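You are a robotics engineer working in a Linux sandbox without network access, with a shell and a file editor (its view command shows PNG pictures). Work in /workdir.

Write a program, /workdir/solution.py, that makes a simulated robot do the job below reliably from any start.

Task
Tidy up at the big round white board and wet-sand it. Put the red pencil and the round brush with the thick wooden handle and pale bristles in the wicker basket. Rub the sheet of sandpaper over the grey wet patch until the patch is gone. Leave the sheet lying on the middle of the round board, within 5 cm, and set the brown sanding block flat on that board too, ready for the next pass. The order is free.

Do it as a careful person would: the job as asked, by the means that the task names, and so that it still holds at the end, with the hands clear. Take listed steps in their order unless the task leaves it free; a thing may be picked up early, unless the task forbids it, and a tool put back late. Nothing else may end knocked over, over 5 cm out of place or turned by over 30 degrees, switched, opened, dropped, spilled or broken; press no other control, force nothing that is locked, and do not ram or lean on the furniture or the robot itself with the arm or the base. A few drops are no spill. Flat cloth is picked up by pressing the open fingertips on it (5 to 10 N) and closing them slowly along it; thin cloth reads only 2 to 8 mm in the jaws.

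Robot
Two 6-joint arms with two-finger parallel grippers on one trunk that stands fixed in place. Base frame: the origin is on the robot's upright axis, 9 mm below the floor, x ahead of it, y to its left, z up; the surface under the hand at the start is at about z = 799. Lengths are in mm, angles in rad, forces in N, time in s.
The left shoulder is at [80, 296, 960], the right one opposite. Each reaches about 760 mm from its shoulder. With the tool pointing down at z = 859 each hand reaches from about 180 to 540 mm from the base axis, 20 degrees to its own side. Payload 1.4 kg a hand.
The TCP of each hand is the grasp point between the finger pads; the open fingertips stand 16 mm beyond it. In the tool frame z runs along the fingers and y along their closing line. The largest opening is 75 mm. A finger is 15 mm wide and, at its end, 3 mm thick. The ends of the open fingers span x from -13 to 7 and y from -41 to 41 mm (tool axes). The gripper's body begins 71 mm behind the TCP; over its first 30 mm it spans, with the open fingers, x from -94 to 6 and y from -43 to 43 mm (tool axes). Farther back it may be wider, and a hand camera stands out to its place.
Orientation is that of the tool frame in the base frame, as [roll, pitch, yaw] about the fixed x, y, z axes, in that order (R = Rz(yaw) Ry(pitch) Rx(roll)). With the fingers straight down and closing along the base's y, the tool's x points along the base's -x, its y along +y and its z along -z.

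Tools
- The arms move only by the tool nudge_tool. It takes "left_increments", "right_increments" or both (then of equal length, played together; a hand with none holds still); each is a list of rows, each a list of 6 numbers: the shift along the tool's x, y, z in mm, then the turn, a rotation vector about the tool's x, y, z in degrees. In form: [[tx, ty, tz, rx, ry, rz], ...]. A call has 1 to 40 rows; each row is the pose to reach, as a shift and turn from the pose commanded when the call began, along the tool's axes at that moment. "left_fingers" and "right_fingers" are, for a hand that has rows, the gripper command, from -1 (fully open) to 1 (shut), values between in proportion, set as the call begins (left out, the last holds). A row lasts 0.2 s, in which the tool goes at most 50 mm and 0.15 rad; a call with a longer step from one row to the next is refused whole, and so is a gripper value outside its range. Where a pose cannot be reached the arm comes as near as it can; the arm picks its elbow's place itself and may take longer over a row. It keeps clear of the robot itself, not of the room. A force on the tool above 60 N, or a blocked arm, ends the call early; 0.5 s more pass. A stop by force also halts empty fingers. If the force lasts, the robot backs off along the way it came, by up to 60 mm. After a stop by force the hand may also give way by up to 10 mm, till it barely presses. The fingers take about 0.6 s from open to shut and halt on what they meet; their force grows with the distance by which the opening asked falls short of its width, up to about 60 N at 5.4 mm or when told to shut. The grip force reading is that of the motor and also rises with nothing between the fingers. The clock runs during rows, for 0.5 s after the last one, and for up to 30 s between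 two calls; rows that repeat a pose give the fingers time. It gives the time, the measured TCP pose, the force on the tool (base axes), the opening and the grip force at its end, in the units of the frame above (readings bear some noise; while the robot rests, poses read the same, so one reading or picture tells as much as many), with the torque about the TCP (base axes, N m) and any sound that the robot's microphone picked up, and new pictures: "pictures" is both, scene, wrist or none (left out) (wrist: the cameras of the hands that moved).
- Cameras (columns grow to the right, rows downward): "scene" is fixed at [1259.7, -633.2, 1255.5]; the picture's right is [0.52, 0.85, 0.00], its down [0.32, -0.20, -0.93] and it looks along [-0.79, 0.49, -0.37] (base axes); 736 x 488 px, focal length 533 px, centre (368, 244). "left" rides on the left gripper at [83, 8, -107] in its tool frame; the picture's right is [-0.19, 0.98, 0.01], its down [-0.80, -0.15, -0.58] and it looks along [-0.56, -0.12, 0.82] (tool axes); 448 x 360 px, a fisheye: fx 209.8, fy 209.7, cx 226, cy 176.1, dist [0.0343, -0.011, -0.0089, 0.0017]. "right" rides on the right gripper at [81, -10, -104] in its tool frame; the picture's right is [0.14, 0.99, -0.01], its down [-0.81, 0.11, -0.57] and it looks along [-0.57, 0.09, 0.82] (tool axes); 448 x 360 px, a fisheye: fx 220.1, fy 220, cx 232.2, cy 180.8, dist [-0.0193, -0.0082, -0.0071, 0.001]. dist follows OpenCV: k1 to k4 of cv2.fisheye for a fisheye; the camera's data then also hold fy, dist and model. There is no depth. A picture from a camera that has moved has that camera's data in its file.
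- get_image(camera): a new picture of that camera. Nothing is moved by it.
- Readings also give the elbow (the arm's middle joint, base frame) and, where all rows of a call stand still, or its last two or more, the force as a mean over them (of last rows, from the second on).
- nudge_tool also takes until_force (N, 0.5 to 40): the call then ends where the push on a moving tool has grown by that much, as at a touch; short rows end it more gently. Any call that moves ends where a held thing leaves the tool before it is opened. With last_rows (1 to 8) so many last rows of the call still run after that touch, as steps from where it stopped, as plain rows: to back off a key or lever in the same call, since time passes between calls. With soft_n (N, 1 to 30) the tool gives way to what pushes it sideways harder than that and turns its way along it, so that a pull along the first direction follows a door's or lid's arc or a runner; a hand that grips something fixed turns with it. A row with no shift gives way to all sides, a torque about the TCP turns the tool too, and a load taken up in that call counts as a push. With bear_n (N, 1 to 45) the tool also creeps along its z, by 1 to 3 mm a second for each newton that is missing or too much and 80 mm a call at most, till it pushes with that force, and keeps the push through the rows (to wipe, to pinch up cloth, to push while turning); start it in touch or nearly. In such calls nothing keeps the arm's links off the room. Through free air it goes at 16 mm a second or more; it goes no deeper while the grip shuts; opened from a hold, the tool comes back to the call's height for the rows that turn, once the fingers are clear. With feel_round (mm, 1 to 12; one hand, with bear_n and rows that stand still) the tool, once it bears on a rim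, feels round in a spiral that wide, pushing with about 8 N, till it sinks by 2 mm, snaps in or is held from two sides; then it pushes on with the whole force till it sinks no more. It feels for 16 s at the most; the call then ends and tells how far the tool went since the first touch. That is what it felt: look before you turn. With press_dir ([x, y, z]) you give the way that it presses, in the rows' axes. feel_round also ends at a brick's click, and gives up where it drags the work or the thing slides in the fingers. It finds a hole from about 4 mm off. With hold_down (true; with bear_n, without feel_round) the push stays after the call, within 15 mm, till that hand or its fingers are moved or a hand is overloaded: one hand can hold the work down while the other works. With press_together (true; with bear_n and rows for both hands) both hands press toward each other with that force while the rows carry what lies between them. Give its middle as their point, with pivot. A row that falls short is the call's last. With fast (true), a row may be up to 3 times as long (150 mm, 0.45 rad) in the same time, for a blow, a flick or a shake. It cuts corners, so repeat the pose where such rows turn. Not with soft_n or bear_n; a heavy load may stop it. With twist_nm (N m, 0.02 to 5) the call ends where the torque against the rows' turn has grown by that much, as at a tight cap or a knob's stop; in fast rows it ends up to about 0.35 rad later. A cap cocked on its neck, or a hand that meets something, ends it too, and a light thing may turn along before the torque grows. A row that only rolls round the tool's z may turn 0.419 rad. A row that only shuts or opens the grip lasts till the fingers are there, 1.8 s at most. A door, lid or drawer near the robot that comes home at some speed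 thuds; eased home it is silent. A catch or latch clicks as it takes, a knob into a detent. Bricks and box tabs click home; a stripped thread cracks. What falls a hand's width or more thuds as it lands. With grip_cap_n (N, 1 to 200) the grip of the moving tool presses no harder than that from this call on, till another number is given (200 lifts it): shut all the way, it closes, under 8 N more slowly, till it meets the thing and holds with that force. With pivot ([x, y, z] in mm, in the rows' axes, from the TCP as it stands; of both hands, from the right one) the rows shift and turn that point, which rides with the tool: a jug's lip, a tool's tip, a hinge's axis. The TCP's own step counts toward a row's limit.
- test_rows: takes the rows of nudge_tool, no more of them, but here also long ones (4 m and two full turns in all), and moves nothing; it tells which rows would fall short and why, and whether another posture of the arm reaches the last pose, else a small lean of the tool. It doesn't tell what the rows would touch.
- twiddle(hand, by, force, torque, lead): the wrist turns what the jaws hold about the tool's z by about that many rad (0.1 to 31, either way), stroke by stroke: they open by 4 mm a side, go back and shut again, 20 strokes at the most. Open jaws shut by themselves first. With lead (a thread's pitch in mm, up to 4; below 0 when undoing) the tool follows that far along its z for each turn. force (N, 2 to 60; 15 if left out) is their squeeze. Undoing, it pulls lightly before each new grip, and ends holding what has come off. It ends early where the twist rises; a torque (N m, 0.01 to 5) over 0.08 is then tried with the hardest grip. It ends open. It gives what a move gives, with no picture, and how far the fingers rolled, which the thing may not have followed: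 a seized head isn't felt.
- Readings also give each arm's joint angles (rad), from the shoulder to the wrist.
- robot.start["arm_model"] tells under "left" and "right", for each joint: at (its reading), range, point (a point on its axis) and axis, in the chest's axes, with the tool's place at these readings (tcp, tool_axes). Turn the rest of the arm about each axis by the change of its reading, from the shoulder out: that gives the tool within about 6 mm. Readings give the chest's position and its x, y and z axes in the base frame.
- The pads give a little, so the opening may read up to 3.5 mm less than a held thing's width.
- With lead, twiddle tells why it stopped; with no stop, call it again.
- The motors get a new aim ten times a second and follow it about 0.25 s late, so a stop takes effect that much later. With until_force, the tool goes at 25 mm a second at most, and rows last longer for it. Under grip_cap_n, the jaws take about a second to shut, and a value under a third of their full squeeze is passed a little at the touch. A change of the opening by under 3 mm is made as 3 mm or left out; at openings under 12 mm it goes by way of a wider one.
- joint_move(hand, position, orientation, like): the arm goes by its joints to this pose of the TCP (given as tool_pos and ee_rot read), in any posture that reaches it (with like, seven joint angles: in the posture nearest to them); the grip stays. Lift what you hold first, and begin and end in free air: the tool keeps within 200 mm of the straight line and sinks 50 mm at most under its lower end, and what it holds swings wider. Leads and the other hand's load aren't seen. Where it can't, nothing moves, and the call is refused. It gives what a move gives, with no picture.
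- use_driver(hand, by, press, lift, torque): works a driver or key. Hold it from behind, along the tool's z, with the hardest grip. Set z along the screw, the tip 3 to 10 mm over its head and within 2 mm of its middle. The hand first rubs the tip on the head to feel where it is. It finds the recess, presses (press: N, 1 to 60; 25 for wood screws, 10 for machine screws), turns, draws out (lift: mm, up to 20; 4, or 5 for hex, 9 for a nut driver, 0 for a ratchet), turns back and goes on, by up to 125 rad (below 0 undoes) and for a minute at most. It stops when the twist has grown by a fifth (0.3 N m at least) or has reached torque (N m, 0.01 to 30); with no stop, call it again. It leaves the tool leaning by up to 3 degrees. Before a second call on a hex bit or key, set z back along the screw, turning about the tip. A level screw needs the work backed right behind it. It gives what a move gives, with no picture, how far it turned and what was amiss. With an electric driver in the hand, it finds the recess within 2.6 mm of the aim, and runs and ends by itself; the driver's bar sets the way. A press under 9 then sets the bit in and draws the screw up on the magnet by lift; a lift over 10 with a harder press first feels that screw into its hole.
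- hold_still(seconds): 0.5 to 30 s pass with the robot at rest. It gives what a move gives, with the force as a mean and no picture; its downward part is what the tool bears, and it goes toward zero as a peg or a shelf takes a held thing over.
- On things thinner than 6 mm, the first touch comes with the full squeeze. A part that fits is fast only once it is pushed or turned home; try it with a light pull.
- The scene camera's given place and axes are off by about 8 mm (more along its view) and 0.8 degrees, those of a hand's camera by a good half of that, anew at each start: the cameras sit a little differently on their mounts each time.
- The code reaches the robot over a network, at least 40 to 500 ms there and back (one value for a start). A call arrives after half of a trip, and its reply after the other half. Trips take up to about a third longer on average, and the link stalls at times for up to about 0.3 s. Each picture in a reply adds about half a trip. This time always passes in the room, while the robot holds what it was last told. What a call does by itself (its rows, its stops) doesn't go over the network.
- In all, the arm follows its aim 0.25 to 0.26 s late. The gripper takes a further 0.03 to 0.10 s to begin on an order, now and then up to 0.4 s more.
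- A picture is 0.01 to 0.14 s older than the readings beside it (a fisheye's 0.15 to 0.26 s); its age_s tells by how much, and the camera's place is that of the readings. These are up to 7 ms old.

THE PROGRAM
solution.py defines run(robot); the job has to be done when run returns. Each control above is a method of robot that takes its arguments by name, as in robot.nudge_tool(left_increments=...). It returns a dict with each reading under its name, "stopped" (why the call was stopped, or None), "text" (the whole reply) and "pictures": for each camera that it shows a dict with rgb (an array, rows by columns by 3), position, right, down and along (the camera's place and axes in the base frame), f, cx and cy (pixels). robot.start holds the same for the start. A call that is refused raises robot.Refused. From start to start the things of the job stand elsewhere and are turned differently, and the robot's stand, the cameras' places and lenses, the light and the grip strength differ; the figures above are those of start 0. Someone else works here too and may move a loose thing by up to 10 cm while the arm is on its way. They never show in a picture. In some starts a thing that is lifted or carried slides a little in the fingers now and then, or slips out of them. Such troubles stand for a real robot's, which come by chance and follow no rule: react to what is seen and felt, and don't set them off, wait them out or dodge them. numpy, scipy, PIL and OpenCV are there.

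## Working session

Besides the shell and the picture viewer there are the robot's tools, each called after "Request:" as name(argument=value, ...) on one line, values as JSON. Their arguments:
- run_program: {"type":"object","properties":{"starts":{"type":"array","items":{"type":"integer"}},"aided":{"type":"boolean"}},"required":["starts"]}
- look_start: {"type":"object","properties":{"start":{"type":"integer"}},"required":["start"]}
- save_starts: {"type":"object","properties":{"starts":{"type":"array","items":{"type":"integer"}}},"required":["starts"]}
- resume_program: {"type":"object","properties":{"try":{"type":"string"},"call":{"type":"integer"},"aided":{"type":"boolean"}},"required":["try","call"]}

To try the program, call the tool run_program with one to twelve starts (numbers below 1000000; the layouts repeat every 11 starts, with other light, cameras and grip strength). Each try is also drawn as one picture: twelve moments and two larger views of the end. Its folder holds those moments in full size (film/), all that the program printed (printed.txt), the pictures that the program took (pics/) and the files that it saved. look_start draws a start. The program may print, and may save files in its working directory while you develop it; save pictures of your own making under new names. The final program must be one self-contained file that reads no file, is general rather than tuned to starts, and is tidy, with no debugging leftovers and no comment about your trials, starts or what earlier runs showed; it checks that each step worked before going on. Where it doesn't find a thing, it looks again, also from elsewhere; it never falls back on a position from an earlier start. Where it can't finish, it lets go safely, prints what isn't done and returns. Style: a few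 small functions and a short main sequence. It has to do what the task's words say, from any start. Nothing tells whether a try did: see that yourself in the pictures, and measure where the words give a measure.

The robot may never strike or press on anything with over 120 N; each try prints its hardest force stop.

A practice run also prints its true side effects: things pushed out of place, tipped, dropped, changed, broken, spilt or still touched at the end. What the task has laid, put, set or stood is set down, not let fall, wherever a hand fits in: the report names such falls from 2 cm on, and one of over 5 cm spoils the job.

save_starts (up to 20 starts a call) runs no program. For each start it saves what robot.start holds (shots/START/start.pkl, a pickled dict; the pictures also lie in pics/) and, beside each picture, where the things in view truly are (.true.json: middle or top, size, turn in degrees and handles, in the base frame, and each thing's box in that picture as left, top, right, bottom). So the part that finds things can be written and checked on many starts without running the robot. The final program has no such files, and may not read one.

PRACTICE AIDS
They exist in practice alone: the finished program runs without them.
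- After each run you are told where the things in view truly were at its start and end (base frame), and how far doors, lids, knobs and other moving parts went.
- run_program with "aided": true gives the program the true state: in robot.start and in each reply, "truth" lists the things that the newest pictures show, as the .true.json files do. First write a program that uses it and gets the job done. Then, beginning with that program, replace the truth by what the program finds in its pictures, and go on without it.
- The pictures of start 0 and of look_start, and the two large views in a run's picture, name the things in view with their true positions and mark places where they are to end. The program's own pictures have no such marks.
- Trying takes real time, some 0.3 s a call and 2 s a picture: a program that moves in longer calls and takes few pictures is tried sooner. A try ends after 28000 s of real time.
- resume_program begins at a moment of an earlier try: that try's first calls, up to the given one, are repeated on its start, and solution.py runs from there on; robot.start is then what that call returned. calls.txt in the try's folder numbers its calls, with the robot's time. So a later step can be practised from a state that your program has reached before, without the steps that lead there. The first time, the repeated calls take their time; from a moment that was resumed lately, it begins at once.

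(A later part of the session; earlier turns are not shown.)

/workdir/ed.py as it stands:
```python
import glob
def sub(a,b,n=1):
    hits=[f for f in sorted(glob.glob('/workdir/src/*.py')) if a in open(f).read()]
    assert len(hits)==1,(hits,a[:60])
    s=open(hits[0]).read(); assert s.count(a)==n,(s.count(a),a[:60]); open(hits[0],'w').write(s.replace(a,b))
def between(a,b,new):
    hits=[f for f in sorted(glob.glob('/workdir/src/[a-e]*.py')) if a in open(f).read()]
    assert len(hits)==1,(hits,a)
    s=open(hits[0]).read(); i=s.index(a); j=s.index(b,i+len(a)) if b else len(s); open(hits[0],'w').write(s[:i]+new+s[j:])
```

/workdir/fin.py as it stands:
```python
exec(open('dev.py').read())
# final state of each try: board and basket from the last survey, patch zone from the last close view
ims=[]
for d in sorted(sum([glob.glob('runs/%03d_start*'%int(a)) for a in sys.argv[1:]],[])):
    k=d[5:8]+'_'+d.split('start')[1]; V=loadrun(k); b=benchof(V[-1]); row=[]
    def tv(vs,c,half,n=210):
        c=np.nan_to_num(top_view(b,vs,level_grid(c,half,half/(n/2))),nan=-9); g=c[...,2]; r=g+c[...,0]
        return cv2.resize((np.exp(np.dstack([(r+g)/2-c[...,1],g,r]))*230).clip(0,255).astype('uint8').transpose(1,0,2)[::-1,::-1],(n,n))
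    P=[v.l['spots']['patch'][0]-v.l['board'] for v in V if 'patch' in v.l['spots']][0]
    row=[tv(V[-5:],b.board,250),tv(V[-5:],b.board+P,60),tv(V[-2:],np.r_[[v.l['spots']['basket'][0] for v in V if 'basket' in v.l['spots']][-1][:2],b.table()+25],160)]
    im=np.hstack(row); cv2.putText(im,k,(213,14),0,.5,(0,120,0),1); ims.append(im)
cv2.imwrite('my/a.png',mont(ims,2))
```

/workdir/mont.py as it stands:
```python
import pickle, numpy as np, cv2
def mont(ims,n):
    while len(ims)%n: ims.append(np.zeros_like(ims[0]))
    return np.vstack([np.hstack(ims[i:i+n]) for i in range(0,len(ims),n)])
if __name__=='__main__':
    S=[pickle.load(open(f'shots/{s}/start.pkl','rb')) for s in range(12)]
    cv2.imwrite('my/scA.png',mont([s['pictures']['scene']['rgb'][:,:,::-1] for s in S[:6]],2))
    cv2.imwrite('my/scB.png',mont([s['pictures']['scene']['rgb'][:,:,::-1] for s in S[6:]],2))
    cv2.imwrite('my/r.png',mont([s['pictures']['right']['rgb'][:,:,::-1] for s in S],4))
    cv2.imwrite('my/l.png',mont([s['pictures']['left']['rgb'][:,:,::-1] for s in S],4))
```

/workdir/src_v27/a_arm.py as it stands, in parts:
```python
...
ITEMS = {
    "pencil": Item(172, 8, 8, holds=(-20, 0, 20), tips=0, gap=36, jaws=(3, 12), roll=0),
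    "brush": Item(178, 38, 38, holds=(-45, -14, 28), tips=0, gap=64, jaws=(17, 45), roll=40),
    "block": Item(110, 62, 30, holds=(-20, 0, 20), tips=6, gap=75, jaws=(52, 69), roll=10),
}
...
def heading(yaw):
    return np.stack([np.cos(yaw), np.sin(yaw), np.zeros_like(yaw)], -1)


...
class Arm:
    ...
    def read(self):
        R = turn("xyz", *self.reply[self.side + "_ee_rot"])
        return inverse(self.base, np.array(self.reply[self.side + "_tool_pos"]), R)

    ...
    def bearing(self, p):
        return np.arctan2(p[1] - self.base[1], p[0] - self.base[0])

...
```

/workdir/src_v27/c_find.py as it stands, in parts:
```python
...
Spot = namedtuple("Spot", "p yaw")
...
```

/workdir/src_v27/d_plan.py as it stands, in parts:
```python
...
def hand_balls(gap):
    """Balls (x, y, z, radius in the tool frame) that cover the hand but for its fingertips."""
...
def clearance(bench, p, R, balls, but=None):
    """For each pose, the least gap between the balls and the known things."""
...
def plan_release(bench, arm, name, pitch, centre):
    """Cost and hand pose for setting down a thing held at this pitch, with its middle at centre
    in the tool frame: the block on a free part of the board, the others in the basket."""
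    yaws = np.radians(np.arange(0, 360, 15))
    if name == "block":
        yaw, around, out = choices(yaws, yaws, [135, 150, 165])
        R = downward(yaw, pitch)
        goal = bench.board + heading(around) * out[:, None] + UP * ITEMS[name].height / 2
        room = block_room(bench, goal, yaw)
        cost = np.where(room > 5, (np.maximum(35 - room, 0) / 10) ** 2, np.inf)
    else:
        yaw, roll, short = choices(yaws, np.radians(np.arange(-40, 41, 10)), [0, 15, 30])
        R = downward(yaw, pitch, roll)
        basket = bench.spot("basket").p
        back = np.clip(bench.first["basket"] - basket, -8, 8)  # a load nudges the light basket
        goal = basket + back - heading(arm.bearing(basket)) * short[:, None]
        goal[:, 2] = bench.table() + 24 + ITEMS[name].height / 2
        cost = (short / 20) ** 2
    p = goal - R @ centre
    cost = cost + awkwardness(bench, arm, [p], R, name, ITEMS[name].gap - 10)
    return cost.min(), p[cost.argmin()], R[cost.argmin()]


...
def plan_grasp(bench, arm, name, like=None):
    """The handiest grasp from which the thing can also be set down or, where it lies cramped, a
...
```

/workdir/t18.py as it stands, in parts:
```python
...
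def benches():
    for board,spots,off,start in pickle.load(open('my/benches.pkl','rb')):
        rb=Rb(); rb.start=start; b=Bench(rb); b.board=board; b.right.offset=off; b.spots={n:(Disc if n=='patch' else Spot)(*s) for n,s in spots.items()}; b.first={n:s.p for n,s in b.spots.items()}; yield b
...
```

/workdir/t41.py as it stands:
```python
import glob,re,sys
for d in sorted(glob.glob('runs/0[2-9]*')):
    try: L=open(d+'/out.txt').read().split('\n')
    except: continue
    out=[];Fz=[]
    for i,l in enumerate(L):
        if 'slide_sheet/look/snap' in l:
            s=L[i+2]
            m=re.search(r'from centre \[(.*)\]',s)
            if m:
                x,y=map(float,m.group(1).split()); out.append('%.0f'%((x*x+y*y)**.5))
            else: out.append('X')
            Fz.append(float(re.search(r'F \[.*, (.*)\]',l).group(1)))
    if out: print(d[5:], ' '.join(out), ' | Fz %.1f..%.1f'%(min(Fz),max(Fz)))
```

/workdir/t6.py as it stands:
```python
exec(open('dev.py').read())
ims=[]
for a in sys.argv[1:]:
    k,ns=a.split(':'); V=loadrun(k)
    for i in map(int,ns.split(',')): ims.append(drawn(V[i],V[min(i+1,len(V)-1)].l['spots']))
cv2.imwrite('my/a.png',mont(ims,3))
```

Request:
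run_program(starts=[120,22,111,122], aided=true)

```text
start 120: the program ran to its end; ended at 343 s after 196 calls; force stops 0; side effects: none; picture: runs/028_start120/film.png
truly, at the start (base frame, mm): pencil middle [445.0, -217.0, 810.0], turned 4.0 degrees; wicker basket middle [382.0, 117.0, 826.0], turned 6.0 degrees; round wax brush middle [532.0, -43.0, 799.0], turned 78.0 degrees; 220-grit sandpaper middle [318.0, -390.0, 806.0], its own corners [[374.0, -462.0, 806.0], [377.0, -322.0, 806.0], [262.0, -319.0, 806.0], [259.0, -459.0, 806.0]], 100% lying open; round board middle [433.0, -367.0, 793.0], turned 84.0 degrees; sanding block middle [297.0, -97.0, 796.0], turned 168.0 degrees; wood primer tin lid middle [471.0, 315.0, 881.0], turned 42.0 degrees; wax tin middle [414.0, 354.0, 913.0], turned 76.0 degrees; wood primer tin middle [471.0, 315.0, 830.0], turned 42.0 degrees; wax tin lid middle [414.0, 354.0, 945.0], turned 76.0 degrees; top coat tin lid middle [395.0, 392.0, 881.0], turned 64.0 degrees; top coat tin middle [395.0, 392.0, 830.0], turned 64.0 degrees; teal paint jar lid middle [549.0, 364.0, 837.0], turned 61.0 degrees; teal paint jar middle [549.0, 364.0, 811.0], turned 61.0 degrees; dark wax jar lid middle [442.0, 483.0, 852.0], turned -109.0 degrees; spray bottle middle [646.0, 90.0, 857.0], turned 84.0 degrees
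truly, at the end (base frame, mm): pencil middle [381.0, 103.0, 806.0], turned 143.0 degrees; wicker basket middle [370.0, 106.0, 826.0], turned -7.0 degrees; round wax brush middle [367.0, 119.0, 821.0], turned -2.0 degrees; 220-grit sandpaper middle [419.0, -360.0, 806.0], its own corners [[485.0, -422.0, 806.0], [466.0, -283.0, 806.0], [352.0, -299.0, 806.0], [371.0, -438.0, 806.0]], 100% lying open; round board middle [433.0, -367.0, 793.0], turned 84.0 degrees; sanding block middle [433.0, -517.0, 821.0], turned 179.0 degrees; wax tin lid middle [414.0, 354.0, 945.0], turned 76.0 degrees; wax tin middle [414.0, 354.0, 913.0], turned 76.0 degrees; top coat tin lid middle [395.0, 392.0, 881.0], turned 64.0 degrees; top coat tin middle [395.0, 392.0, 830.0], turned 64.0 degrees; dark wax jar lid middle [442.0, 483.0, 852.0], turned -109.0 degrees; wood primer tin lid middle [471.0, 315.0, 881.0], turned 42.0 degrees; dark wax jar middle [442.0, 483.0, 819.0], turned -109.0 degrees; wood primer tin middle [471.0, 315.0, 830.0], turned 42.0 degrees; teal paint jar lid middle [549.0, 364.0, 837.0], turned 61.0 degrees; teal paint jar middle [549.0, 364.0, 811.0], turned 61.0 degrees
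truly, parts that move: dryer heat switch slides from 0 (shut) to 14 (open) mm: 14 at the start, 14 to 14 on the way, 14 at the end; dryer speed switch slides from 0 (shut) to 14 (open) mm: 0 at the start, 0 to 0 on the way, 0 at the end; spray trigger turns from 0 (shut) to 18 (open) degrees: -0 at the start, -0 to -0 on the way, -0 at the end
Done: put the pencil in the basket
Done: put the round brush in the basket
Done: sand the wet patch away
Done: leave the sheet on the middle of the board
Done: set the sanding block on the board

start 22: the program ran to its end; ended at 340 s after 186 calls; force stops 0; side effects: none; picture: runs/028_start22/film.png
truly, at the start (base frame, mm): pencil middle [544.0, -111.0, 828.0], turned 9.0 degrees; wicker basket middle [392.0, 159.0, 845.0], turned 98.0 degrees; round wax brush middle [556.0, 47.0, 818.0], turned -92.0 degrees; 220-grit sandpaper middle [426.0, -341.0, 825.0], its own corners [[494.0, -402.0, 824.0], [472.0, -263.0, 824.0], [358.0, -281.0, 824.0], [380.0, -420.0, 824.0]], 100% lying open; round board middle [535.0, -298.0, 811.0], turned 95.0 degrees; sanding block middle [352.0, -46.0, 814.0], turned -160.0 degrees; wood primer tin lid middle [449.0, 380.0, 899.0], turned 53.0 degrees; wood primer tin middle [449.0, 380.0, 848.0], turned 53.0 degrees; wax tin middle [385.0, 408.0, 931.0], turned 87.0 degrees; wax tin lid middle [385.0, 408.0, 964.0], turned 87.0 degrees; top coat tin lid middle [360.0, 442.0, 899.0], turned 75.0 degrees; top coat tin middle [360.0, 442.0, 848.0], turned 75.0 degrees; spray bottle middle [661.0, 190.0, 875.0], turned 95.0 degrees; teal paint jar lid middle [518.0, 478.0, 855.0], turned 108.0 degrees; spray head middle [670.0, 191.0, 962.0], turned 95.0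 degrees; dryer heat switch middle [466.0, -576.0, 819.0], slid to 14.0 (shut 0.0, open 14.0)
truly, at the end (base frame, mm): pencil middle [374.0, 156.0, 828.0], turned 121.0 degrees; wicker basket middle [379.0, 160.0, 845.0], turned 100.0 degrees; round wax brush middle [376.0, 151.0, 846.0], turned 33.0 degrees; 220-grit sandpaper middle [532.0, -297.0, 824.0], its own corners [[595.0, -362.0, 824.0], [583.0, -222.0, 824.0], [469.0, -232.0, 824.0], [480.0, -371.0, 824.0]], 100% lying open; round board middle [536.0, -301.0, 811.0], turned 95.0 degrees; sanding block middle [575.0, -446.0, 839.0], turned -165.0 degrees; wax tin lid middle [385.0, 408.0, 964.0], turned 87.0 degrees; wax tin middle [385.0, 408.0, 931.0], turned 87.0 degrees; top coat tin lid middle [360.0, 442.0, 899.0], turned 75.0 degrees; dark wax jar lid middle [351.0, 544.0, 874.0], turned -104.0 degrees; wood primer tin lid middle [449.0, 380.0, 899.0], turned 53.0 degrees; top coat tin middle [360.0, 442.0, 848.0], turned 75.0 degrees; dark wax jar middle [351.0, 544.0, 839.0], turned -104.0 degrees; wood primer tin middle [449.0, 380.0, 848.0], turned 53.0 degrees; teal paint jar lid middle [518.0, 478.0, 855.0], turned 108.0 degrees; teal paint jar middle [518.0, 478.0, 829.0], turned 108.0 degrees
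truly, parts that move: dryer heat switch slides from 0 (shut) to 14 (open) mm: 14 at the start, 14 to 14 on the way, 14 at the end; spray trigger turns from 0 (shut) to 18 (open) degrees: -0 at the start, -0 to -0 on the way, -0 at the end; dryer speed switch slides from 0 (shut) to 14 (open) mm: 0 at the start, 0 to 0 on the way, 0 at the end
Done: put the pencil in the basket
Done: put the round brush in the basket
Done: sand the wet patch away
Done: leave the sheet on the middle of the board
Done: set the sanding block on the board

start 111: the program ran to its end; ended at 346 s after 191 calls; force stops 0; side effects: none; picture: runs/028_start111/film.png
truly, at the start (base frame, mm): pencil middle [495.0, -595.0, 822.0], turned -2.0 degrees; wicker basket middle [423.0, -253.0, 839.0], turned 89.0 degrees; round wax brush middle [523.0, -451.0, 812.0], turned 164.0 degrees; 220-grit sandpaper middle [361.0, -761.0, 819.0], its own corners [[416.0, -832.0, 819.0], [421.0, -693.0, 819.0], [306.0, -689.0, 819.0], [301.0, -829.0, 819.0]], 100% lying open; round board middle [476.0, -738.0, 806.0], turned 84.0 degrees; sanding block middle [336.0, -444.0, 808.0], turned -179.0 degrees; cotton rag middle [466.0, 418.0, 794.0], its own corners [[579.0, 295.0, 794.0], [588.0, 520.0, 796.0], [367.0, 532.0, 794.0], [358.0, 307.0, 794.0]], 100% lying open; dark wax jar lid middle [483.0, 124.0, 861.0], turned -125.0 degrees; dark wax jar middle [483.0, 124.0, 829.0], turned -125.0 degrees; white paint jar lid middle [643.0, 221.0, 881.0], turned 55.0 degrees; white paint jar middle [643.0, 221.0, 839.0], turned 55.0 degrees; top coat tin lid middle [442.0, 22.0, 893.0], turned 64.0 degrees; top coat tin middle [442.0, 22.0, 843.0], turned 64.0 degrees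; rinse pot middle [672.0, 424.0, 847.0], turned 84.0 degrees; wax tin middle [460.0, -16.0, 925.0], turned 76.0 degrees; wax tin lid middle [460.0, -16.0, 958.0], turned 76.0 degrees
truly, at the end (base frame, mm): pencil middle [422.0, -267.0, 818.0], turned 45.0 degrees; wicker basket middle [421.0, -254.0, 839.0], turned 89.0 degrees; round wax brush middle [422.0, -243.0, 832.0], turned -156.0 degrees; 220-grit sandpaper middle [468.0, -724.0, 819.0], its own corners [[558.0, -734.0, 819.0], [461.0, -633.0, 819.0], [378.0, -713.0, 819.0], [475.0, -814.0, 819.0]], 100% lying open; round board middle [476.0, -738.0, 806.0], turned 84.0 degrees; sanding block middle [334.0, -785.0, 833.0], turned 106.0 degrees; wax tin lid middle [460.0, -16.0, 958.0], turned 76.0 degrees; wax tin middle [460.0, -16.0, 925.0], turned 76.0 degrees; top coat tin lid middle [442.0, 22.0, 893.0], turned 64.0 degrees; wood primer tin lid middle [518.0, -56.0, 893.0], turned 42.0 degrees; top coat tin middle [442.0, 22.0, 843.0], turned 64.0 degrees; wood primer tin middle [518.0, -56.0, 843.0], turned 42.0 degrees; cotton rag middle [466.0, 418.0, 794.0], its own corners [[579.0, 295.0, 794.0], [588.0, 520.0, 796.0], [367.0, 532.0, 794.0], [358.0, 307.0, 794.0]], 100% lying open; dark wax jar lid middle [483.0, 124.0, 861.0], turned -125.0 degrees; dark wax jar middle [483.0, 124.0, 829.0], turned -125.0 degrees; teal paint jar lid middle [595.0, 21.0, 850.0], turned 83.0 degrees
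truly, parts that move: spray trigger turns from 0 (shut) to 18 (open) degrees: -0 at the start, -0 to -0 on the way, -0 at the end; dryer heat switch slides from 0 (shut) to 14 (open) mm: 14 at the start, 14 to 14 on the way, 14 at the end; dryer speed switch slides from 0 (shut) to 14 (open) mm: 0 at the start, 0 to 0 on the way, 0 at the end
Done: put the pencil in the basket
Done: put the round brush in the basket
Done: sand the wet patch away
Done: leave the sheet on the middle of the board
Done: set the sanding block on the board

start 122: the program ran to its end; ended at 298 s after 191 calls; force stops 0; side effects: none; picture: runs/028_start122/film.png
truly, at the start (base frame, mm): pencil middle [495.0, -595.0, 822.0], turned -2.0 degrees; wicker basket middle [423.0, -253.0, 839.0], turned 89.0 degrees; round wax brush middle [523.0, -451.0, 812.0], turned 164.0 degrees; 220-grit sandpaper middle [361.0, -761.0, 819.0], its own corners [[416.0, -832.0, 819.0], [421.0, -693.0, 819.0], [306.0, -689.0, 819.0], [301.0, -829.0, 819.0]], 100% lying open; round board middle [476.0, -738.0, 806.0], turned 84.0 degrees; sanding block middle [336.0, -444.0, 808.0], turned -179.0 degrees; cotton rag middle [466.0, 418.0, 794.0], its own corners [[579.0, 295.0, 794.0], [588.0, 520.0, 796.0], [367.0, 532.0, 794.0], [358.0, 307.0, 794.0]], 100% lying open; dark wax jar lid middle [483.0, 124.0, 861.0], turned -125.0 degrees; dark wax jar middle [483.0, 124.0, 829.0], turned -125.0 degrees; white paint jar lid middle [643.0, 221.0, 881.0], turned 55.0 degrees; white paint jar middle [643.0, 221.0, 839.0], turned 55.0 degrees; top coat tin lid middle [442.0, 22.0, 893.0], turned 64.0 degrees; top coat tin middle [442.0, 22.0, 843.0], turned 64.0 degrees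; rinse pot middle [672.0, 424.0, 847.0], turned 84.0 degrees; wax tin middle [460.0, -16.0, 925.0], turned 76.0 degrees; wax tin lid middle [460.0, -16.0, 958.0], turned 76.0 degrees
truly, at the end (base frame, mm): pencil middle [389.0, -236.0, 819.0], turned -2.0 degrees; wicker basket middle [398.0, -253.0, 839.0], turned 88.0 degrees; round wax brush middle [407.0, -247.0, 829.0], turned -146.0 degrees; 220-grit sandpaper middle [465.0, -723.0, 819.0], its own corners [[549.0, -757.0, 819.0], [482.0, -634.0, 819.0], [381.0, -689.0, 819.0], [448.0, -812.0, 819.0]], 100% lying open; round board middle [476.0, -738.0, 806.0], turned 84.0 degrees; sanding block middle [313.0, -746.0, 833.0], turned 91.0 degrees; wax tin lid middle [460.0, -16.0, 958.0], turned 76.0 degrees; wax tin middle [460.0, -16.0, 925.0], turned 76.0 degrees; top coat tin lid middle [442.0, 22.0, 893.0], turned 64.0 degrees; wood primer tin lid middle [518.0, -56.0, 893.0], turned 42.0 degrees; top coat tin middle [442.0, 22.0, 843.0], turned 64.0 degrees; wood primer tin middle [518.0, -56.0, 843.0], turned 42.0 degrees; cotton rag middle [466.0, 418.0, 794.0], its own corners [[579.0, 295.0, 794.0], [588.0, 520.0, 796.0], [367.0, 532.0, 794.0], [358.0, 307.0, 794.0]], 100% lying open; dark wax jar lid middle [483.0, 124.0, 861.0], turned -125.0 degrees; dark wax jar middle [483.0, 124.0, 829.0], turned -125.0 degrees; teal paint jar lid middle [595.0, 21.0, 850.0], turned 83.0 degrees
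truly, parts that move: spray trigger turns from 0 (shut) to 18 (open) degrees: -0 at the start, -0 to -0 on the way, -0 at the end; dryer heat switch slides from 0 (shut) to 14 (open) mm: 14 at the start, 14 to 14 on the way, 14 at the end; dryer speed switch slides from 0 (shut) to 14 (open) mm: 0 at the start, 0 to 0 on the way, 0 at the end
Done: put the pencil in the basket
Done: put the round brush in the basket
Done: sand the wet patch away
Done: leave the sheet on the middle of the board
Done: set the sanding block on the board
```

```bash
cd /workdir && python3 t41.py | grep 028; python3 t40.py 28; python3 fin.py 28; sed -n 1,40p t40.py
```

```text
028_start111 2 4 6 5 5 3 3 2 3 3 3 4 3 5 14 29 11  | Fz 2.0..6.0
028_start120 2 1 0 1 2 1 1 1 1 0 14 30 3 13 16 14 15  | Fz 2.5..5.7
028_start122 3 8 8 6 5 5 5 3 3 3 4 3 3 6 14 19 8  | Fz 1.8..6.5
028_start22 4 3 3 3 3 3 3 3 3 3 4 4 4 6 2 2 2  | Fz 2.1..5.7
028_111 | basket [-2 -1] pencil-releaser
028_120 | basket [-7 -3] pencil-releaser | basket [-5 -8] brush-releaser
028_122 | basket [-25   0] pencil-releaser
028_22 | basket [ 2 -6] pencil-releaser | basket [-18  13] brush-pickl | basket [ 3 -6] brush-releasel | board [ 1 -2] brushrk_sheet/slide_sheet/lookr
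exec(open('dev.py').read())
for d in sorted(sum([glob.glob('runs/%03d_start*'%int(a)) for a in sys.argv[1:]],[])):
    k=d[5:8]+'_'+d.split('start')[1]; V=loadrun(k); s=k
    for u,v in zip(V[6:],V[7:]):
        for n,t in v.l['TR'].items():
            if n in u.l['TR'] and 'centre' in t and n not in ('pencil','round wax brush','sanding block','220-grit sandpaper'):
                e=np.array(t['centre'])-u.l['TR'][n]['centre']
                if abs(e).max()>1.5: s+=' | %s %s %s'%(n.split()[-1],e[:2].astype(int),('pencil' if 'brush' in v.l['spots'] else 'brush' if 'block' in v.l['spots'] else 'block')+{'deliver':'-pick','carry':'-release'}.get(v.tag.split('/')[-2],v.tag[-25:])+v.side[0])
    print(s)
```

View /workdir/my/a.png

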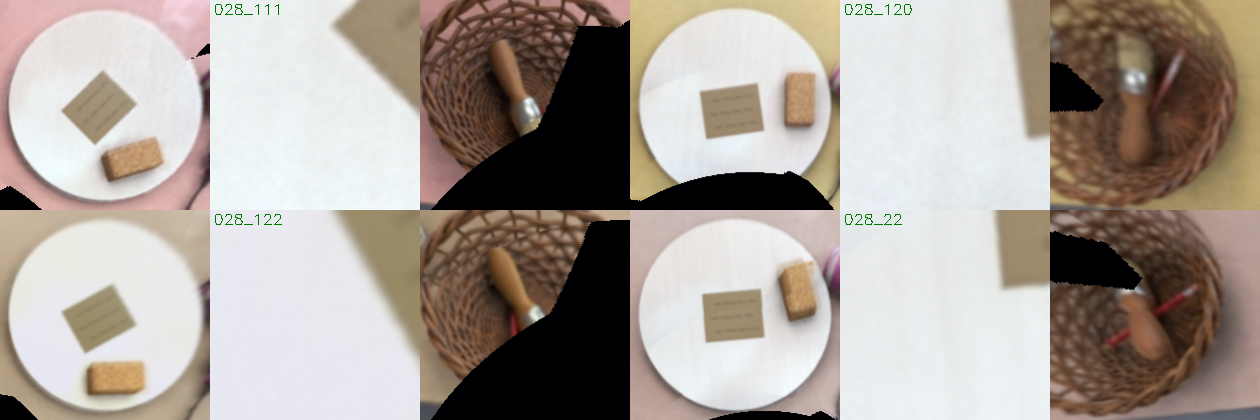

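```bash
cd /workdir && grep -n "deliver\|search basket\|home_in pencil" runs/028_start122/out.txt | head -36 | cut -c1-190
```

```text
26:# search basket v2 reach 700 fit 0.76 [ 419.6 -253.2  833. ] 2 from centre [-51.6 489.7]
43:# home_in pencil right cost 3.6 [ 477.8 -599.6  830.3] zaxis [ 14.7  -0.8 -55.1] pitch 15 draw None
54:  r do_chores/carry/deliver/travel t61 [ 382.8 -255.7  935.7] e [-0.3 -0.5 -2.2] F [3.6, -0.6, 0.1] w 6.5 
55:  r do_chores/carry/deliver/look/snap t62 [ 382.8 -255.7  935.7] e [-0.3 -0.5 -2.2] F [4.8, -1.0, 0.5] w 6.5 
57:# search basket v9 reach 140 fit 0.67 [ 422.4 -251.7  833. ] -2 from centre [2.8 1.6]
58:  r do_chores/carry/deliver/set_down t64 [ 389.1 -254.3  865.9] e [6.  1.  7.9] F [0.3, 0.2, 2.1] w 6.5 
59:  r do_chores/carry/deliver/set_down/sink t65 [ 391.3 -253.9  861.7] e [10.6  1.8  8.7] F [0.4, -0.4, 3.4] w 6.5 
60:  r do_chores/carry/deliver/set_down/sink t66 [ 389.6 -254.3  856.3] e [12.1  1.9  8.3] F [1.8, 0.9, 1.9] w 6.5 
61:  r do_chores/carry/deliver/set_down/sink t67 [ 385.7 -254.3  850.7] e [10.8  2.2  7.7] F [3.2, 0.5, 1.8] w 6.5 
62:  r do_chores/carry/deliver/set_down/sink t68 [ 385.3 -254.9  846.9] e [11.4  2.   8.9] F [0.3, -0.2, 2.4] w 6.5 
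63:  r do_chores/carry/deliver/set_down/sink t68 [ 384.5 -255.1  842.2] e [11.5  1.9  9.2] F [1.9, 0.7, 2.8] w 6.5 
64:  r do_chores/carry/deliver/set_down/sink t69 [ 385.  -254.4  838. ] e [12.6  2.6  9.9] F [0.5, 0.2, 4.1] w 6.5 
65:  r do_chores/carry/deliver/set_down/sink t70 [ 385.1 -254.7  837.8] e [13.4  2.6 14.8] F [2.3, 1.3, 7.7] w 6.5 
66:  r do_chores/carry/deliver/set_down/sink t71 [ 385.2 -254.7  837.5] e [13.6  2.6 19.5] F [1.1, -0.4, 11.9] w 6.5 
67:  r do_chores/carry/deliver/set_down/let_go t72 [ 385.5 -254.3  838.3] e [2.6 0.7 2.8] F [-1.4, 0.7, 4.0] w 6.5 
68:  r do_chores/carry/deliver/set_down/let_go/grip t74 [ 385.5 -254.3  838.2] e [2.6 0.7 2.7] F [-1.3, 0.5, 1.6] w 22.4 
69:  r do_chores/carry/deliver/set_down/let_go t75 [ 380.5 -254.8  870.2] e [-2.5  0.1 -5.2] F [-0.5, 0.4, -2.3] w 22.4 
70:  r do_chores/carry/deliver/set_down/let_go/rise t77 [ 381.4 -255.4  950. ] e [-1.6 -0.4 -5.5] F [0.9, -0.2, -1.5] w 22.4 
73:# search basket v10 reach 140 fit 0.61 [ 401.5 -253.6  833. ] -2 from centre [-20.9  -1.9]
99:  r do_chores/carry/deliver/travel t103 [ 423.4 -246.8  936.1] e [-0.4 -1.8 -4.9] F [4.3, 0.5, -0.3] w 26.4 
100:  r do_chores/carry/deliver/look/snap t103 [ 423.4 -246.8  936.1] e [-0.4 -1.8 -4.9] F [5.4, 0.7, 0.2] w 26.4 
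102:# search basket v13 reach 140 fit 0.64 [ 397.4 -253.6  833. ] -2 from centre [-4.1  0. ]
103:  r do_chores/carry/deliver/set_down t106 [ 424.4 -244.5  866.1] e [0.7 0.6 5.1] F [0.3, -0.4, 2.0] w 26.4 
104:  r do_chores/carry/deliver/set_down/sink t107 [ 423.9 -244.   861.1] e [0.5 1.2 5.1] F [-0.3, 0.2, 1.0] w 26.4 
105:  r do_chores/carry/deliver/set_down/sink t107 [ 423.7 -244.5  855.7] e [0.4 1.1 4.7] F [0.4, 0.7, 1.0] w 26.4 
106:  r do_chores/carry/deliver/set_down/sink t108 [ 424.7 -244.2  851.2] e [1.4 1.6 5.2] F [0.3, 0.2, 1.7] w 26.4 
107:  r do_chores/carry/deliver/set_down/sink t109 [ 423.6 -244.8  845.7] e [0.7 1.4 4.7] F [-0.8, -0.2, 0.9] w 26.4 
108:  r do_chores/carry/deliver/set_down/sink t110 [ 423.2 -245.1  845. ] e [0.3 1.1 9.1] F [-2.0, -0.1, 4.2] w 26.4 
109:  r do_chores/carry/deliver/set_down/sink t110 [ 423.2 -244.3  844.5] e [ 0.3  2.  13.6] F [-2.2, -0.8, 8.0] w 26.4 
110:  r do_chores/carry/deliver/set_down/sink t111 [ 423.2 -244.7  844.1] e [ 0.3  1.6 18.2] F [-1.9, -0.1, 9.8] w 26.4 
111:  r do_chores/carry/deliver/set_down/let_go t112 [ 422.8 -244.3  845. ] e [1.1 0.5 3. ] F [-3.0, -0.7, 1.4] w 26.4 
112:  r do_chores/carry/deliver/set_down/let_go/grip t114 [ 422.5 -244.4  845.2] e [0.8 0.4 3.2] F [-0.2, -0.7, 0.7] w 42.4 
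113:  r do_chores/carry/deliver/set_down/let_go t116 [ 418.8 -245.1  876. ] e [-3.  -0.4 -6. ] F [-0.2, -0.6, -2.7] w 42.4 
114:  r do_chores/carry/deliver/set_down/let_go/rise t117 [ 421.7 -245.4  956.3] e [-0.1 -0.7 -5.7] F [-1.7, -0.4, -2.4] w 42.4 
117:# search basket v14 reach 140 fit 0.66 [ 400.5 -253.9  833. ] -2 from centre [ 3.1 -0.3]
247:  r do_chores/carry/deliver/travel t255 [ 310.8 -713.   895.4] e [0.4 2.2 2. ] F [-4.6, 6.0, -1.7] w 64.6 
```

```bash
cd /workdir && cat t39.py; echo ------; cat t18.py; echo -----; cat dev.py
```

```text
s=open('t18.py').read(); exec(s[:s.index('rng=')])
for i,b in enumerate(benches()):
    b.spots.pop('pencil'); row=''
    for a in b.arms:
        g=plan_grasp(b,a,'brush'); s=b.spots['brush']; B=hand_balls(g.item.gap)
        c=np.array([[clearance(b,g.p+g.way*h,g.R,B[j:j+1],but='brush') for j in range(len(B))] for h in (0,10,20,30,45,60,80,110)])
        row+=' | %s cost %5.1f room %3.0f ball %2d h%d (by path %3.0f) roll %2.0f pitch %3.0f slide %3.0f %s'%(a.side[0],g.cost,c.min(),c.min(0).argmin()%11 if c.min(0).argmin()<22 else c.min(0).argmin(),c.min(1).argmin(),c[[0,4,7]].min(),np.degrees(np.arctan(apart(g.way,0))),np.degrees(g.pitch),(g.p-s.p)@heading(s.yaw),'draw' if g.draw is not None else '    ')
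    print('%2d'%i,row)
------
__name__='x'; exec(open('t10.py').read())
def benches():
    for board,spots,off,start in pickle.load(open('my/benches.pkl','rb')):
        rb=Rb(); rb.start=start; b=Bench(rb); b.board=board; b.right.offset=off; b.spots={n:(Disc if n=='patch' else Spot)(*s) for n,s in spots.items()}; b.first={n:s.p for n,s in b.spots.items()}; yield b
rng=np.random.default_rng(0); A={n:[] for n in ITEMS}
for b in benches():
    S=dict(b.spots)
    for name in ITEMS:
        for i in range(int(sys.argv[1])):
            b.spots=dict(S)
            if name!='pencil': b.spots.pop('pencil')
            if name=='block': b.spots.pop('brush'); b.wet_zone=Disc(b.spots.pop('patch').p-b.board,40); b.spots['sheet']=Spot(b.board,0)
            if i: b.spots[name]=moved(b,name,rng)
            t=time.time(); G=[plan_grasp(b,a,name) for a in b.arms]; j=int(G[1].cost+3<G[0].cost); g=G[j]; t=time.time()-t; s=b.spots[name]
            g0=best_holds(b,b.arms[j],name,ITEMS[name],s)[0]
            room=lambda g:min(clearance(b,g.p+g.way*h,g.R,hand_balls(g.item.gap),but=name) for h in (0,20,45,70,110))
            A[name].append((i,j,g0.cost,room(g0),g.cost,room(g),np.degrees(np.arctan(apart(g.way,0))),np.degrees(g.pitch),*(g.draw[:2] if g.draw is not None else (0,0)),apart(s.p,b.spots['basket'].p),apart(s.p,b.spots['bottle'].p),apart(s.p,b.board),*s.p[:2],t))
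print('i arm cost0 room0 cost room roll pitch draw_x draw_y d_basket d_bottle d_board x y t')
for n,a in A.items():
    a=np.array(a); print(n,'unmoved'); print(a[a[:,0]==0]); m=a[a[:,0]>0]; k=(abs(m[:,8:10]).sum(1)>0)|(m[:,4]>11); print('moved',len(m),k.sum()); print(m[k].round())
-----
import glob,pickle,sys,time
exec(''.join(open(f).read() for f in sorted(glob.glob('/workdir/src/[a-e]_*.py'))))
from mont import mont
np.set_printoptions(precision=1,suppress=True,linewidth=200)
class Rb: pass
N={'pencil':'pencil','brush':'round wax brush','block':'sanding block','basket':'wicker basket','bottle':'spray bottle','sheet':'220-grit sandpaper'}
def rundir(k): return glob.glob('/workdir/runs/%03d_start%s'%(int(str(k).split('_')[0]),(str(k)+'_*').split('_')[1]))[0]
def loadrun(k,placed=True):
    L=pickle.load(open(rundir(k)+'/log.pkl','rb')); rb=Rb(); rb.start=L['start']; V=[]
    for i,l in enumerate(L['views']):
        a=Arm(rb,l['side']); a.reply=l['reply']; pic=l['reply']['pictures'][l['side']]
        p,R=forward(a.base,a.read()); a.lens_shift=l['pose'][2]-(pic['position']-p)@R
        v=View(a,pic)
        if placed: v.p,v.R=l['pose'][:2]; v.eye=v.p+v.R@v.lens
        v.l=l; v.n=i; v.tag=l['tag']; v.side=l['side']; v.arm=a; V.append(v)
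    return V
def rimpic(v,board=None):
    im=v.rgb[:,:,::-1].astype('uint8').copy(); board=v.l['board'] if board is None else board
    for u in v.pixels(board+BOARD_RADIUS*heading(np.linspace(0,6.28,80))): cv2.circle(im,tuple(int(round(x)) for x in u),1,(0,255,0),-1)
    im[cv2.Canny((v.clear*255).astype('uint8'),50,100)>0]=(255,100,0)
    cv2.putText(im,f"{v.n} {v.tag[-26:-5]}",(3,14),0,.5,(0,255,0),1); return im
_lr=loadrun
def loadrun(k):
    V=_lr(k); W={'left':np.full(3,220.),'right':np.full(3,220.)}
    for v in V: v.white=W[v.side]=board_white(v,v.l['board'],W[v.side])
    return V
def benchof(v):
    b=Bench.__new__(Bench); b.board=v.l['board']; b.spots={}; return b
def outl(name,s):
    c=np.concatenate([np.array(c,float) for _,c in LOOKS[name].outline]); c=np.r_[c,c[::-1]*[1,-1]]
    return s.p+np.c_[c,np.full(len(c),LOOKS[name].level-LOOKS[name].middle)]@turn('Z',-s.yaw)
def drawn(v,spots):
    im=v.rgb[:,:,::-1].astype('uint8').copy()
    for n,s in spots.items():
        if n in LOOKS:
            o=outl(n,Spot(*s)); o=np.concatenate([np.linspace(a,b,int(np.linalg.norm(a-b)/8)+2) for a,b in zip(o,np.roll(o,-1,0))])
            for u in v.pixels(o).round().astype(int): cv2.circle(im,(int(u[0]),int(u[1])),0,(0,255,0),-1)
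    cv2.putText(im,f"{v.n} {v.tag[-26:-5]}",(3,14),0,.5,(0,255,0),1); return im
RUNS=['8_0','8_1','8_2','8_5','9_10','9_11','9_12','9_16','9_3','9_6']
```

```bash
cd /workdir && cat > t44.py <<'E'
s=open('t18.py').read(); exec(s[:s.index('rng=')])
def row(b,name):
    G=[plan_grasp(b,a,name) for a in b.arms]; j=int(G[1].cost+3<G[0].cost); g=G[j]; a=b.arms[j]; s=b.spots[name]
    if g.draw is not None or not np.isfinite(g.cost): return ' | %s %s cost %5.1f %s'%(name,a.side[0],g.cost,'DRAW' if g.draw is not None else '')
    c=(s.p-g.p)@g.R; cost,p,R=plan_release(b,a,name,g.pitch,c); d=p+R@c-b.spots['basket'].p; yaw=np.arctan2(-R[0,1],R[1,1])
    room=clearance(b,p,R,hand_balls(ITEMS[name].gap-10),but=name)
    return ' | %s %s cost %4.1f rel %4.1f along %3.0f across %3.0f room %2.0f lean %2.0f pitch %3.0f'%(name,a.side[0],g.cost,cost,d@heading(yaw),d@heading(yaw+np.pi/2),room,np.degrees(np.arccos(-R[2,2])),np.degrees(g.pitch))
for i,b in enumerate(benches()):
    if len(sys.argv)>1:
        k=b.spots['basket']; b.spots['basket']=Spot(k.p+[float(sys.argv[1]),float(sys.argv[2]),0],0); b.first['basket']=b.spots['basket'].p
    r=row(b,'pencil'); b.spots.pop('pencil'); print('%2d'%i,b.spots['basket'].p[:2].round(),r+row(b,'brush'))
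E
python3 t44.py; python3 - <<'E'
from ed import *
sub('''        cost = (short / 20) ** 2
''','''        lengthwise = short * np.cos(yaw - arm.bearing(basket))
        cost = (short / 20) ** 2 + (lengthwise / 12) ** 2
''')
E
echo; python3 t44.py
```

```text
 0 [385. 162.]  | pencil r cost  2.4 rel  1.4 along -10 across  12 room 14 lean 14 pitch  10 | brush r cost 10.8 rel  4.1 along -15 across   1 room 13 lean 35 pitch  35
 1 [ 421. -253.]  | pencil r cost  3.0 rel  0.4 along   0 across   0 room 15 lean 10 pitch  10 | brush r cost  1.0 rel  0.2 along   0 across   0 room 29 lean 10 pitch  10
 2 [409. 174.]  | pencil r cost  3.4 rel  1.9 along   0 across   0 room 12 lean 22 pitch  10 | brush l cost  5.5 rel  0.6 along   0 across   0 room 21 lean 15 pitch  15
 3 [347. 122.]  | pencil r cost  0.0 rel  0.0 along   0 across   0 room 26 lean  0 pitch   0 | brush r cost  2.3 rel  0.1 along   0 across   0 room 26 lean  5 pitch   5
 4 [361. 130.]  | pencil r cost  0.3 rel  0.2 along   0 across   0 room 19 lean 10 pitch   0 | brush r cost  2.6 rel  0.5 along   0 across   0 room 19 lean 14 pitch  10
 5 [424.  75.]  | pencil r cost  0.3 rel  0.2 along   0 across   0 room 19 lean 10 pitch   0 | brush r cost 10.3 rel  2.8 along  -7 across -13 room 17 lean 30 pitch  30
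 6 [389. 184.]  | pencil r cost  1.1 rel  1.1 along   0 across   0 room 18 lean 21 pitch   5 | brush r cost  8.2 rel  0.9 along   0 across   0 room 17 lean 18 pitch  15
 7 [334. 152.]  | pencil r cost  0.4 rel  0.3 along   0 across   0 room 28 lean 11 pitch   5 | brush r cost  3.5 rel  0.3 along   0 across   0 room 19 lean 10 pitch  10
 8 [373. -51.]  | pencil r cost  0.0 rel  0.0 along   0 across   0 room 26 lean  0 pitch   0 | brush r cost  0.5 rel  0.1 along   0 across   0 room 20 lean  5 pitch   5
 9 [412. 216.]  | pencil r cost  5.3 rel  3.9 along -23 across -20 room 15 lean 25 pitch  15 | brush l cost  2.8 rel  0.1 along   0 across   0 room 23 lean  5 pitch   5
10 [387. 121.]  | pencil r cost  0.3 rel  0.2 along   0 across   0 room 19 lean 10 pitch   0 | brush r cost  5.0 rel  0.2 along   0 across   0 room 20 lean 10 pitch  10

 0 [385. 162.]  | pencil r cost  2.6 rel  1.5 along  -3 across  15 room 13 lean 14 pitch  10 | brush r cost 12.3 rel  5.6 along -14 across  -6 room 11 lean 35 pitch  35
 1 [ 421. -253.]  | pencil r cost  3.0 rel  0.4 along   0 across   0 room 15 lean 10 pitch  10 | brush r cost  1.0 rel  0.2 along   0 across   0 room 29 lean 10 pitch  10
 2 [409. 174.]  | pencil r cost  3.4 rel  1.9 along   0 across   0 room 12 lean 22 pitch  10 | brush l cost  5.5 rel  0.6 along   0 across   0 room 21 lean 15 pitch  15
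 3 [347. 122.]  | pencil r cost  0.0 rel  0.0 along   0 across   0 room 26 lean  0 pitch   0 | brush r cost  2.3 rel  0.1 along   0 across   0 room 26 lean  5 pitch   5
 4 [361. 130.]  | pencil r cost  0.3 rel  0.2 along   0 across   0 room 19 lean 10 pitch   0 | brush r cost  2.6 rel  0.5 along   0 across   0 room 19 lean 14 pitch  10
 5 [424.  75.]  | pencil r cost  0.3 rel  0.2 along   0 across   0 room 19 lean 10 pitch   0 | brush r cost 10.4 rel  2.9 along   0 across   0 room 11 lean 30 pitch  30
 6 [389. 184.]  | pencil r cost  1.1 rel  1.1 along   0 across   0 room 18 lean 21 pitch   5 | brush r cost  8.2 rel  0.9 along   0 across   0 room 17 lean 18 pitch  15
 7 [334. 152.]  | pencil r cost  0.4 rel  0.3 along   0 across   0 room 28 lean 11 pitch   5 | brush r cost  3.5 rel  0.3 along   0 across   0 room 19 lean 10 pitch  10
 8 [373. -51.]  | pencil r cost  0.0 rel  0.0 along   0 across   0 room 26 lean  0 pitch   0 | brush r cost  0.5 rel  0.1 along   0 across   0 room 20 lean  5 pitch   5
 9 [412. 216.]  | pencil r cost  6.7 rel  4.4 along  -6 across  29 room 11 lean 22 pitch  10 | brush l cost  2.8 rel  0.1 along   0 across   0 room 23 lean  5 pitch   5
10 [387. 121.]  | pencil r cost  0.3 rel  0.2 along   0 across   0 room 19 lean 10 pitch   0 | brush r cost  5.0 rel  0.2 along   0 across   0 room 20 lean 10 pitch  10
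```

```bash
cd /workdir && sed -n 27,54p runs/028_start122/out.txt | grep -v fit_rim | cut -c1-170; python3 t6.py 28_122:8,9,10
```

```text
# search sheet v2 reach 520 fit 0.71 [ 357.3 -767.1  813. ] 88 from centre [ -88.1 -269.1]
# search pencil v2 reach 70 fit 0.09 NONE
# search pencil v2 reach 520 fit 0.66 [ 497.9 -599.6  817. ] -2 from centre [  52.5 -101.6]
# search brush v2 reach 70 fit 0.18 NONE
# search brush v2 reach 520 fit 0.59 [ 519.1 -453.7  807. ] 165 from centre [73.7 44.4]
# search block v2 reach 520 fit 0.69 [ 334.4 -445.   803. ] 0 from centre [-110.9   53.1]
# find_bottle Spot(p=array([ 686.2, -282.9,  903. ]), yaw=0.0)
# find_patch Disc(p=array([ 415.2, -629.4,  813. ]), radius=24.570335388183594)
  r do_chores/carry/fetch/home_in/travel t43 [ 465.4 -598.1  962.4] e [0.3 0.2 3.4] F [-7.5, 5.1, -3.4] w 35.9 
  r do_chores/carry/fetch/home_in/look/snap t44 [ 465.5 -598.1  962.6] e [0.4 0.2 3.6] F [-5.1, 3.6, -1.2] w 35.9 
# search pencil v7 reach 140 fit 0.82 [ 501.9 -600.6  817. ] -3 from centre [ 4.1 -0.9]
  r do_chores/carry/fetch/home_in t46 [ 477.4 -601.7  864.2] e [-1.  -2.4  3.9] F [-9.7, 5.1, -0.3] w 35.9 
  r do_chores/carry/fetch/home_in/look/snap t46 [ 477.4 -601.8  864.3] e [-1.  -2.5  4. ] F [-5.8, 2.5, 0.1] w 35.9 
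# search pencil v8 reach 140 fit 0.75 [ 501.3 -600.9  817. ] -3 from centre [-0.6 -0.3]
# home_in pencil right cost 3.6 [ 477.8 -599.6  830.3] zaxis [ 14.7  -0.8 -55.1] pitch 15 draw None
  r do_chores/carry/fetch/pick/settle t48 [ 475.6 -601.9  851.6] e [-2.2 -2.3  1.4] F [-0.3, -0.3, 1.0] w 35.9 
  r do_chores/carry/fetch/pick/sink t48 [ 476.2 -601.3  847.4] e [-2.5 -2.7  2.2] F [-8.2, 5.4, -0.6] w 35.9 
  r do_chores/carry/fetch/pick/sink t49 [ 477.9 -601.1  844.1] e [-1.4 -3.1  3.9] F [1.2, -1.9, 0.7] w 35.9 
  r do_chores/carry/fetch/pick/sink t50 [ 478.1 -601.6  840.4] e [-1.2 -4.2  5.1] F [-4.2, 3.0, 0.8] w 35.9 
  r do_chores/carry/fetch/pick/sink t51 [ 479.3 -601.   837.4] e [ 0.1 -4.4  7.1] F [0.1, -0.5, 0.9] w 35.9 
  r do_chores/carry/fetch/pick/sink t51 [ 478.7 -600.1  834.1] e [ 0.1 -4.1  8.8] F [1.8, -2.4, 3.6] w 35.9 
  r do_chores/carry/fetch/pick/sink t52 [ 478.7 -600.1  833.9] e [ 0.4 -4.3 13.6] F [7.0, -6.2, 6.5] w 35.9 
  r do_chores/carry/fetch/pick/sink t53 [ 478.7 -600.1  833.7] e [ 0.4 -4.3 18.4] F [7.5, -6.5, 7.6] w 35.9 
  r do_chores/carry/fetch/pick/grip t55 [ 479.6 -598.6  833.5] e [ 1.3 -2.8 18.2] F [3.0, -1.9, 5.3] w 6.5 
  r do_chores/carry/fetch/pick t57 [ 478.1 -599.4  877.6] e [0.3 0.1 2.3] F [-10.0, 7.5, -2.1] w 6.5 
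  r do_chores/carry/deliver/travel t61 [ 382.8 -255.7  935.7] e [-0.3 -0.5 -2.2] F [3.6, -0.6, 0.1] w 6.5 
```

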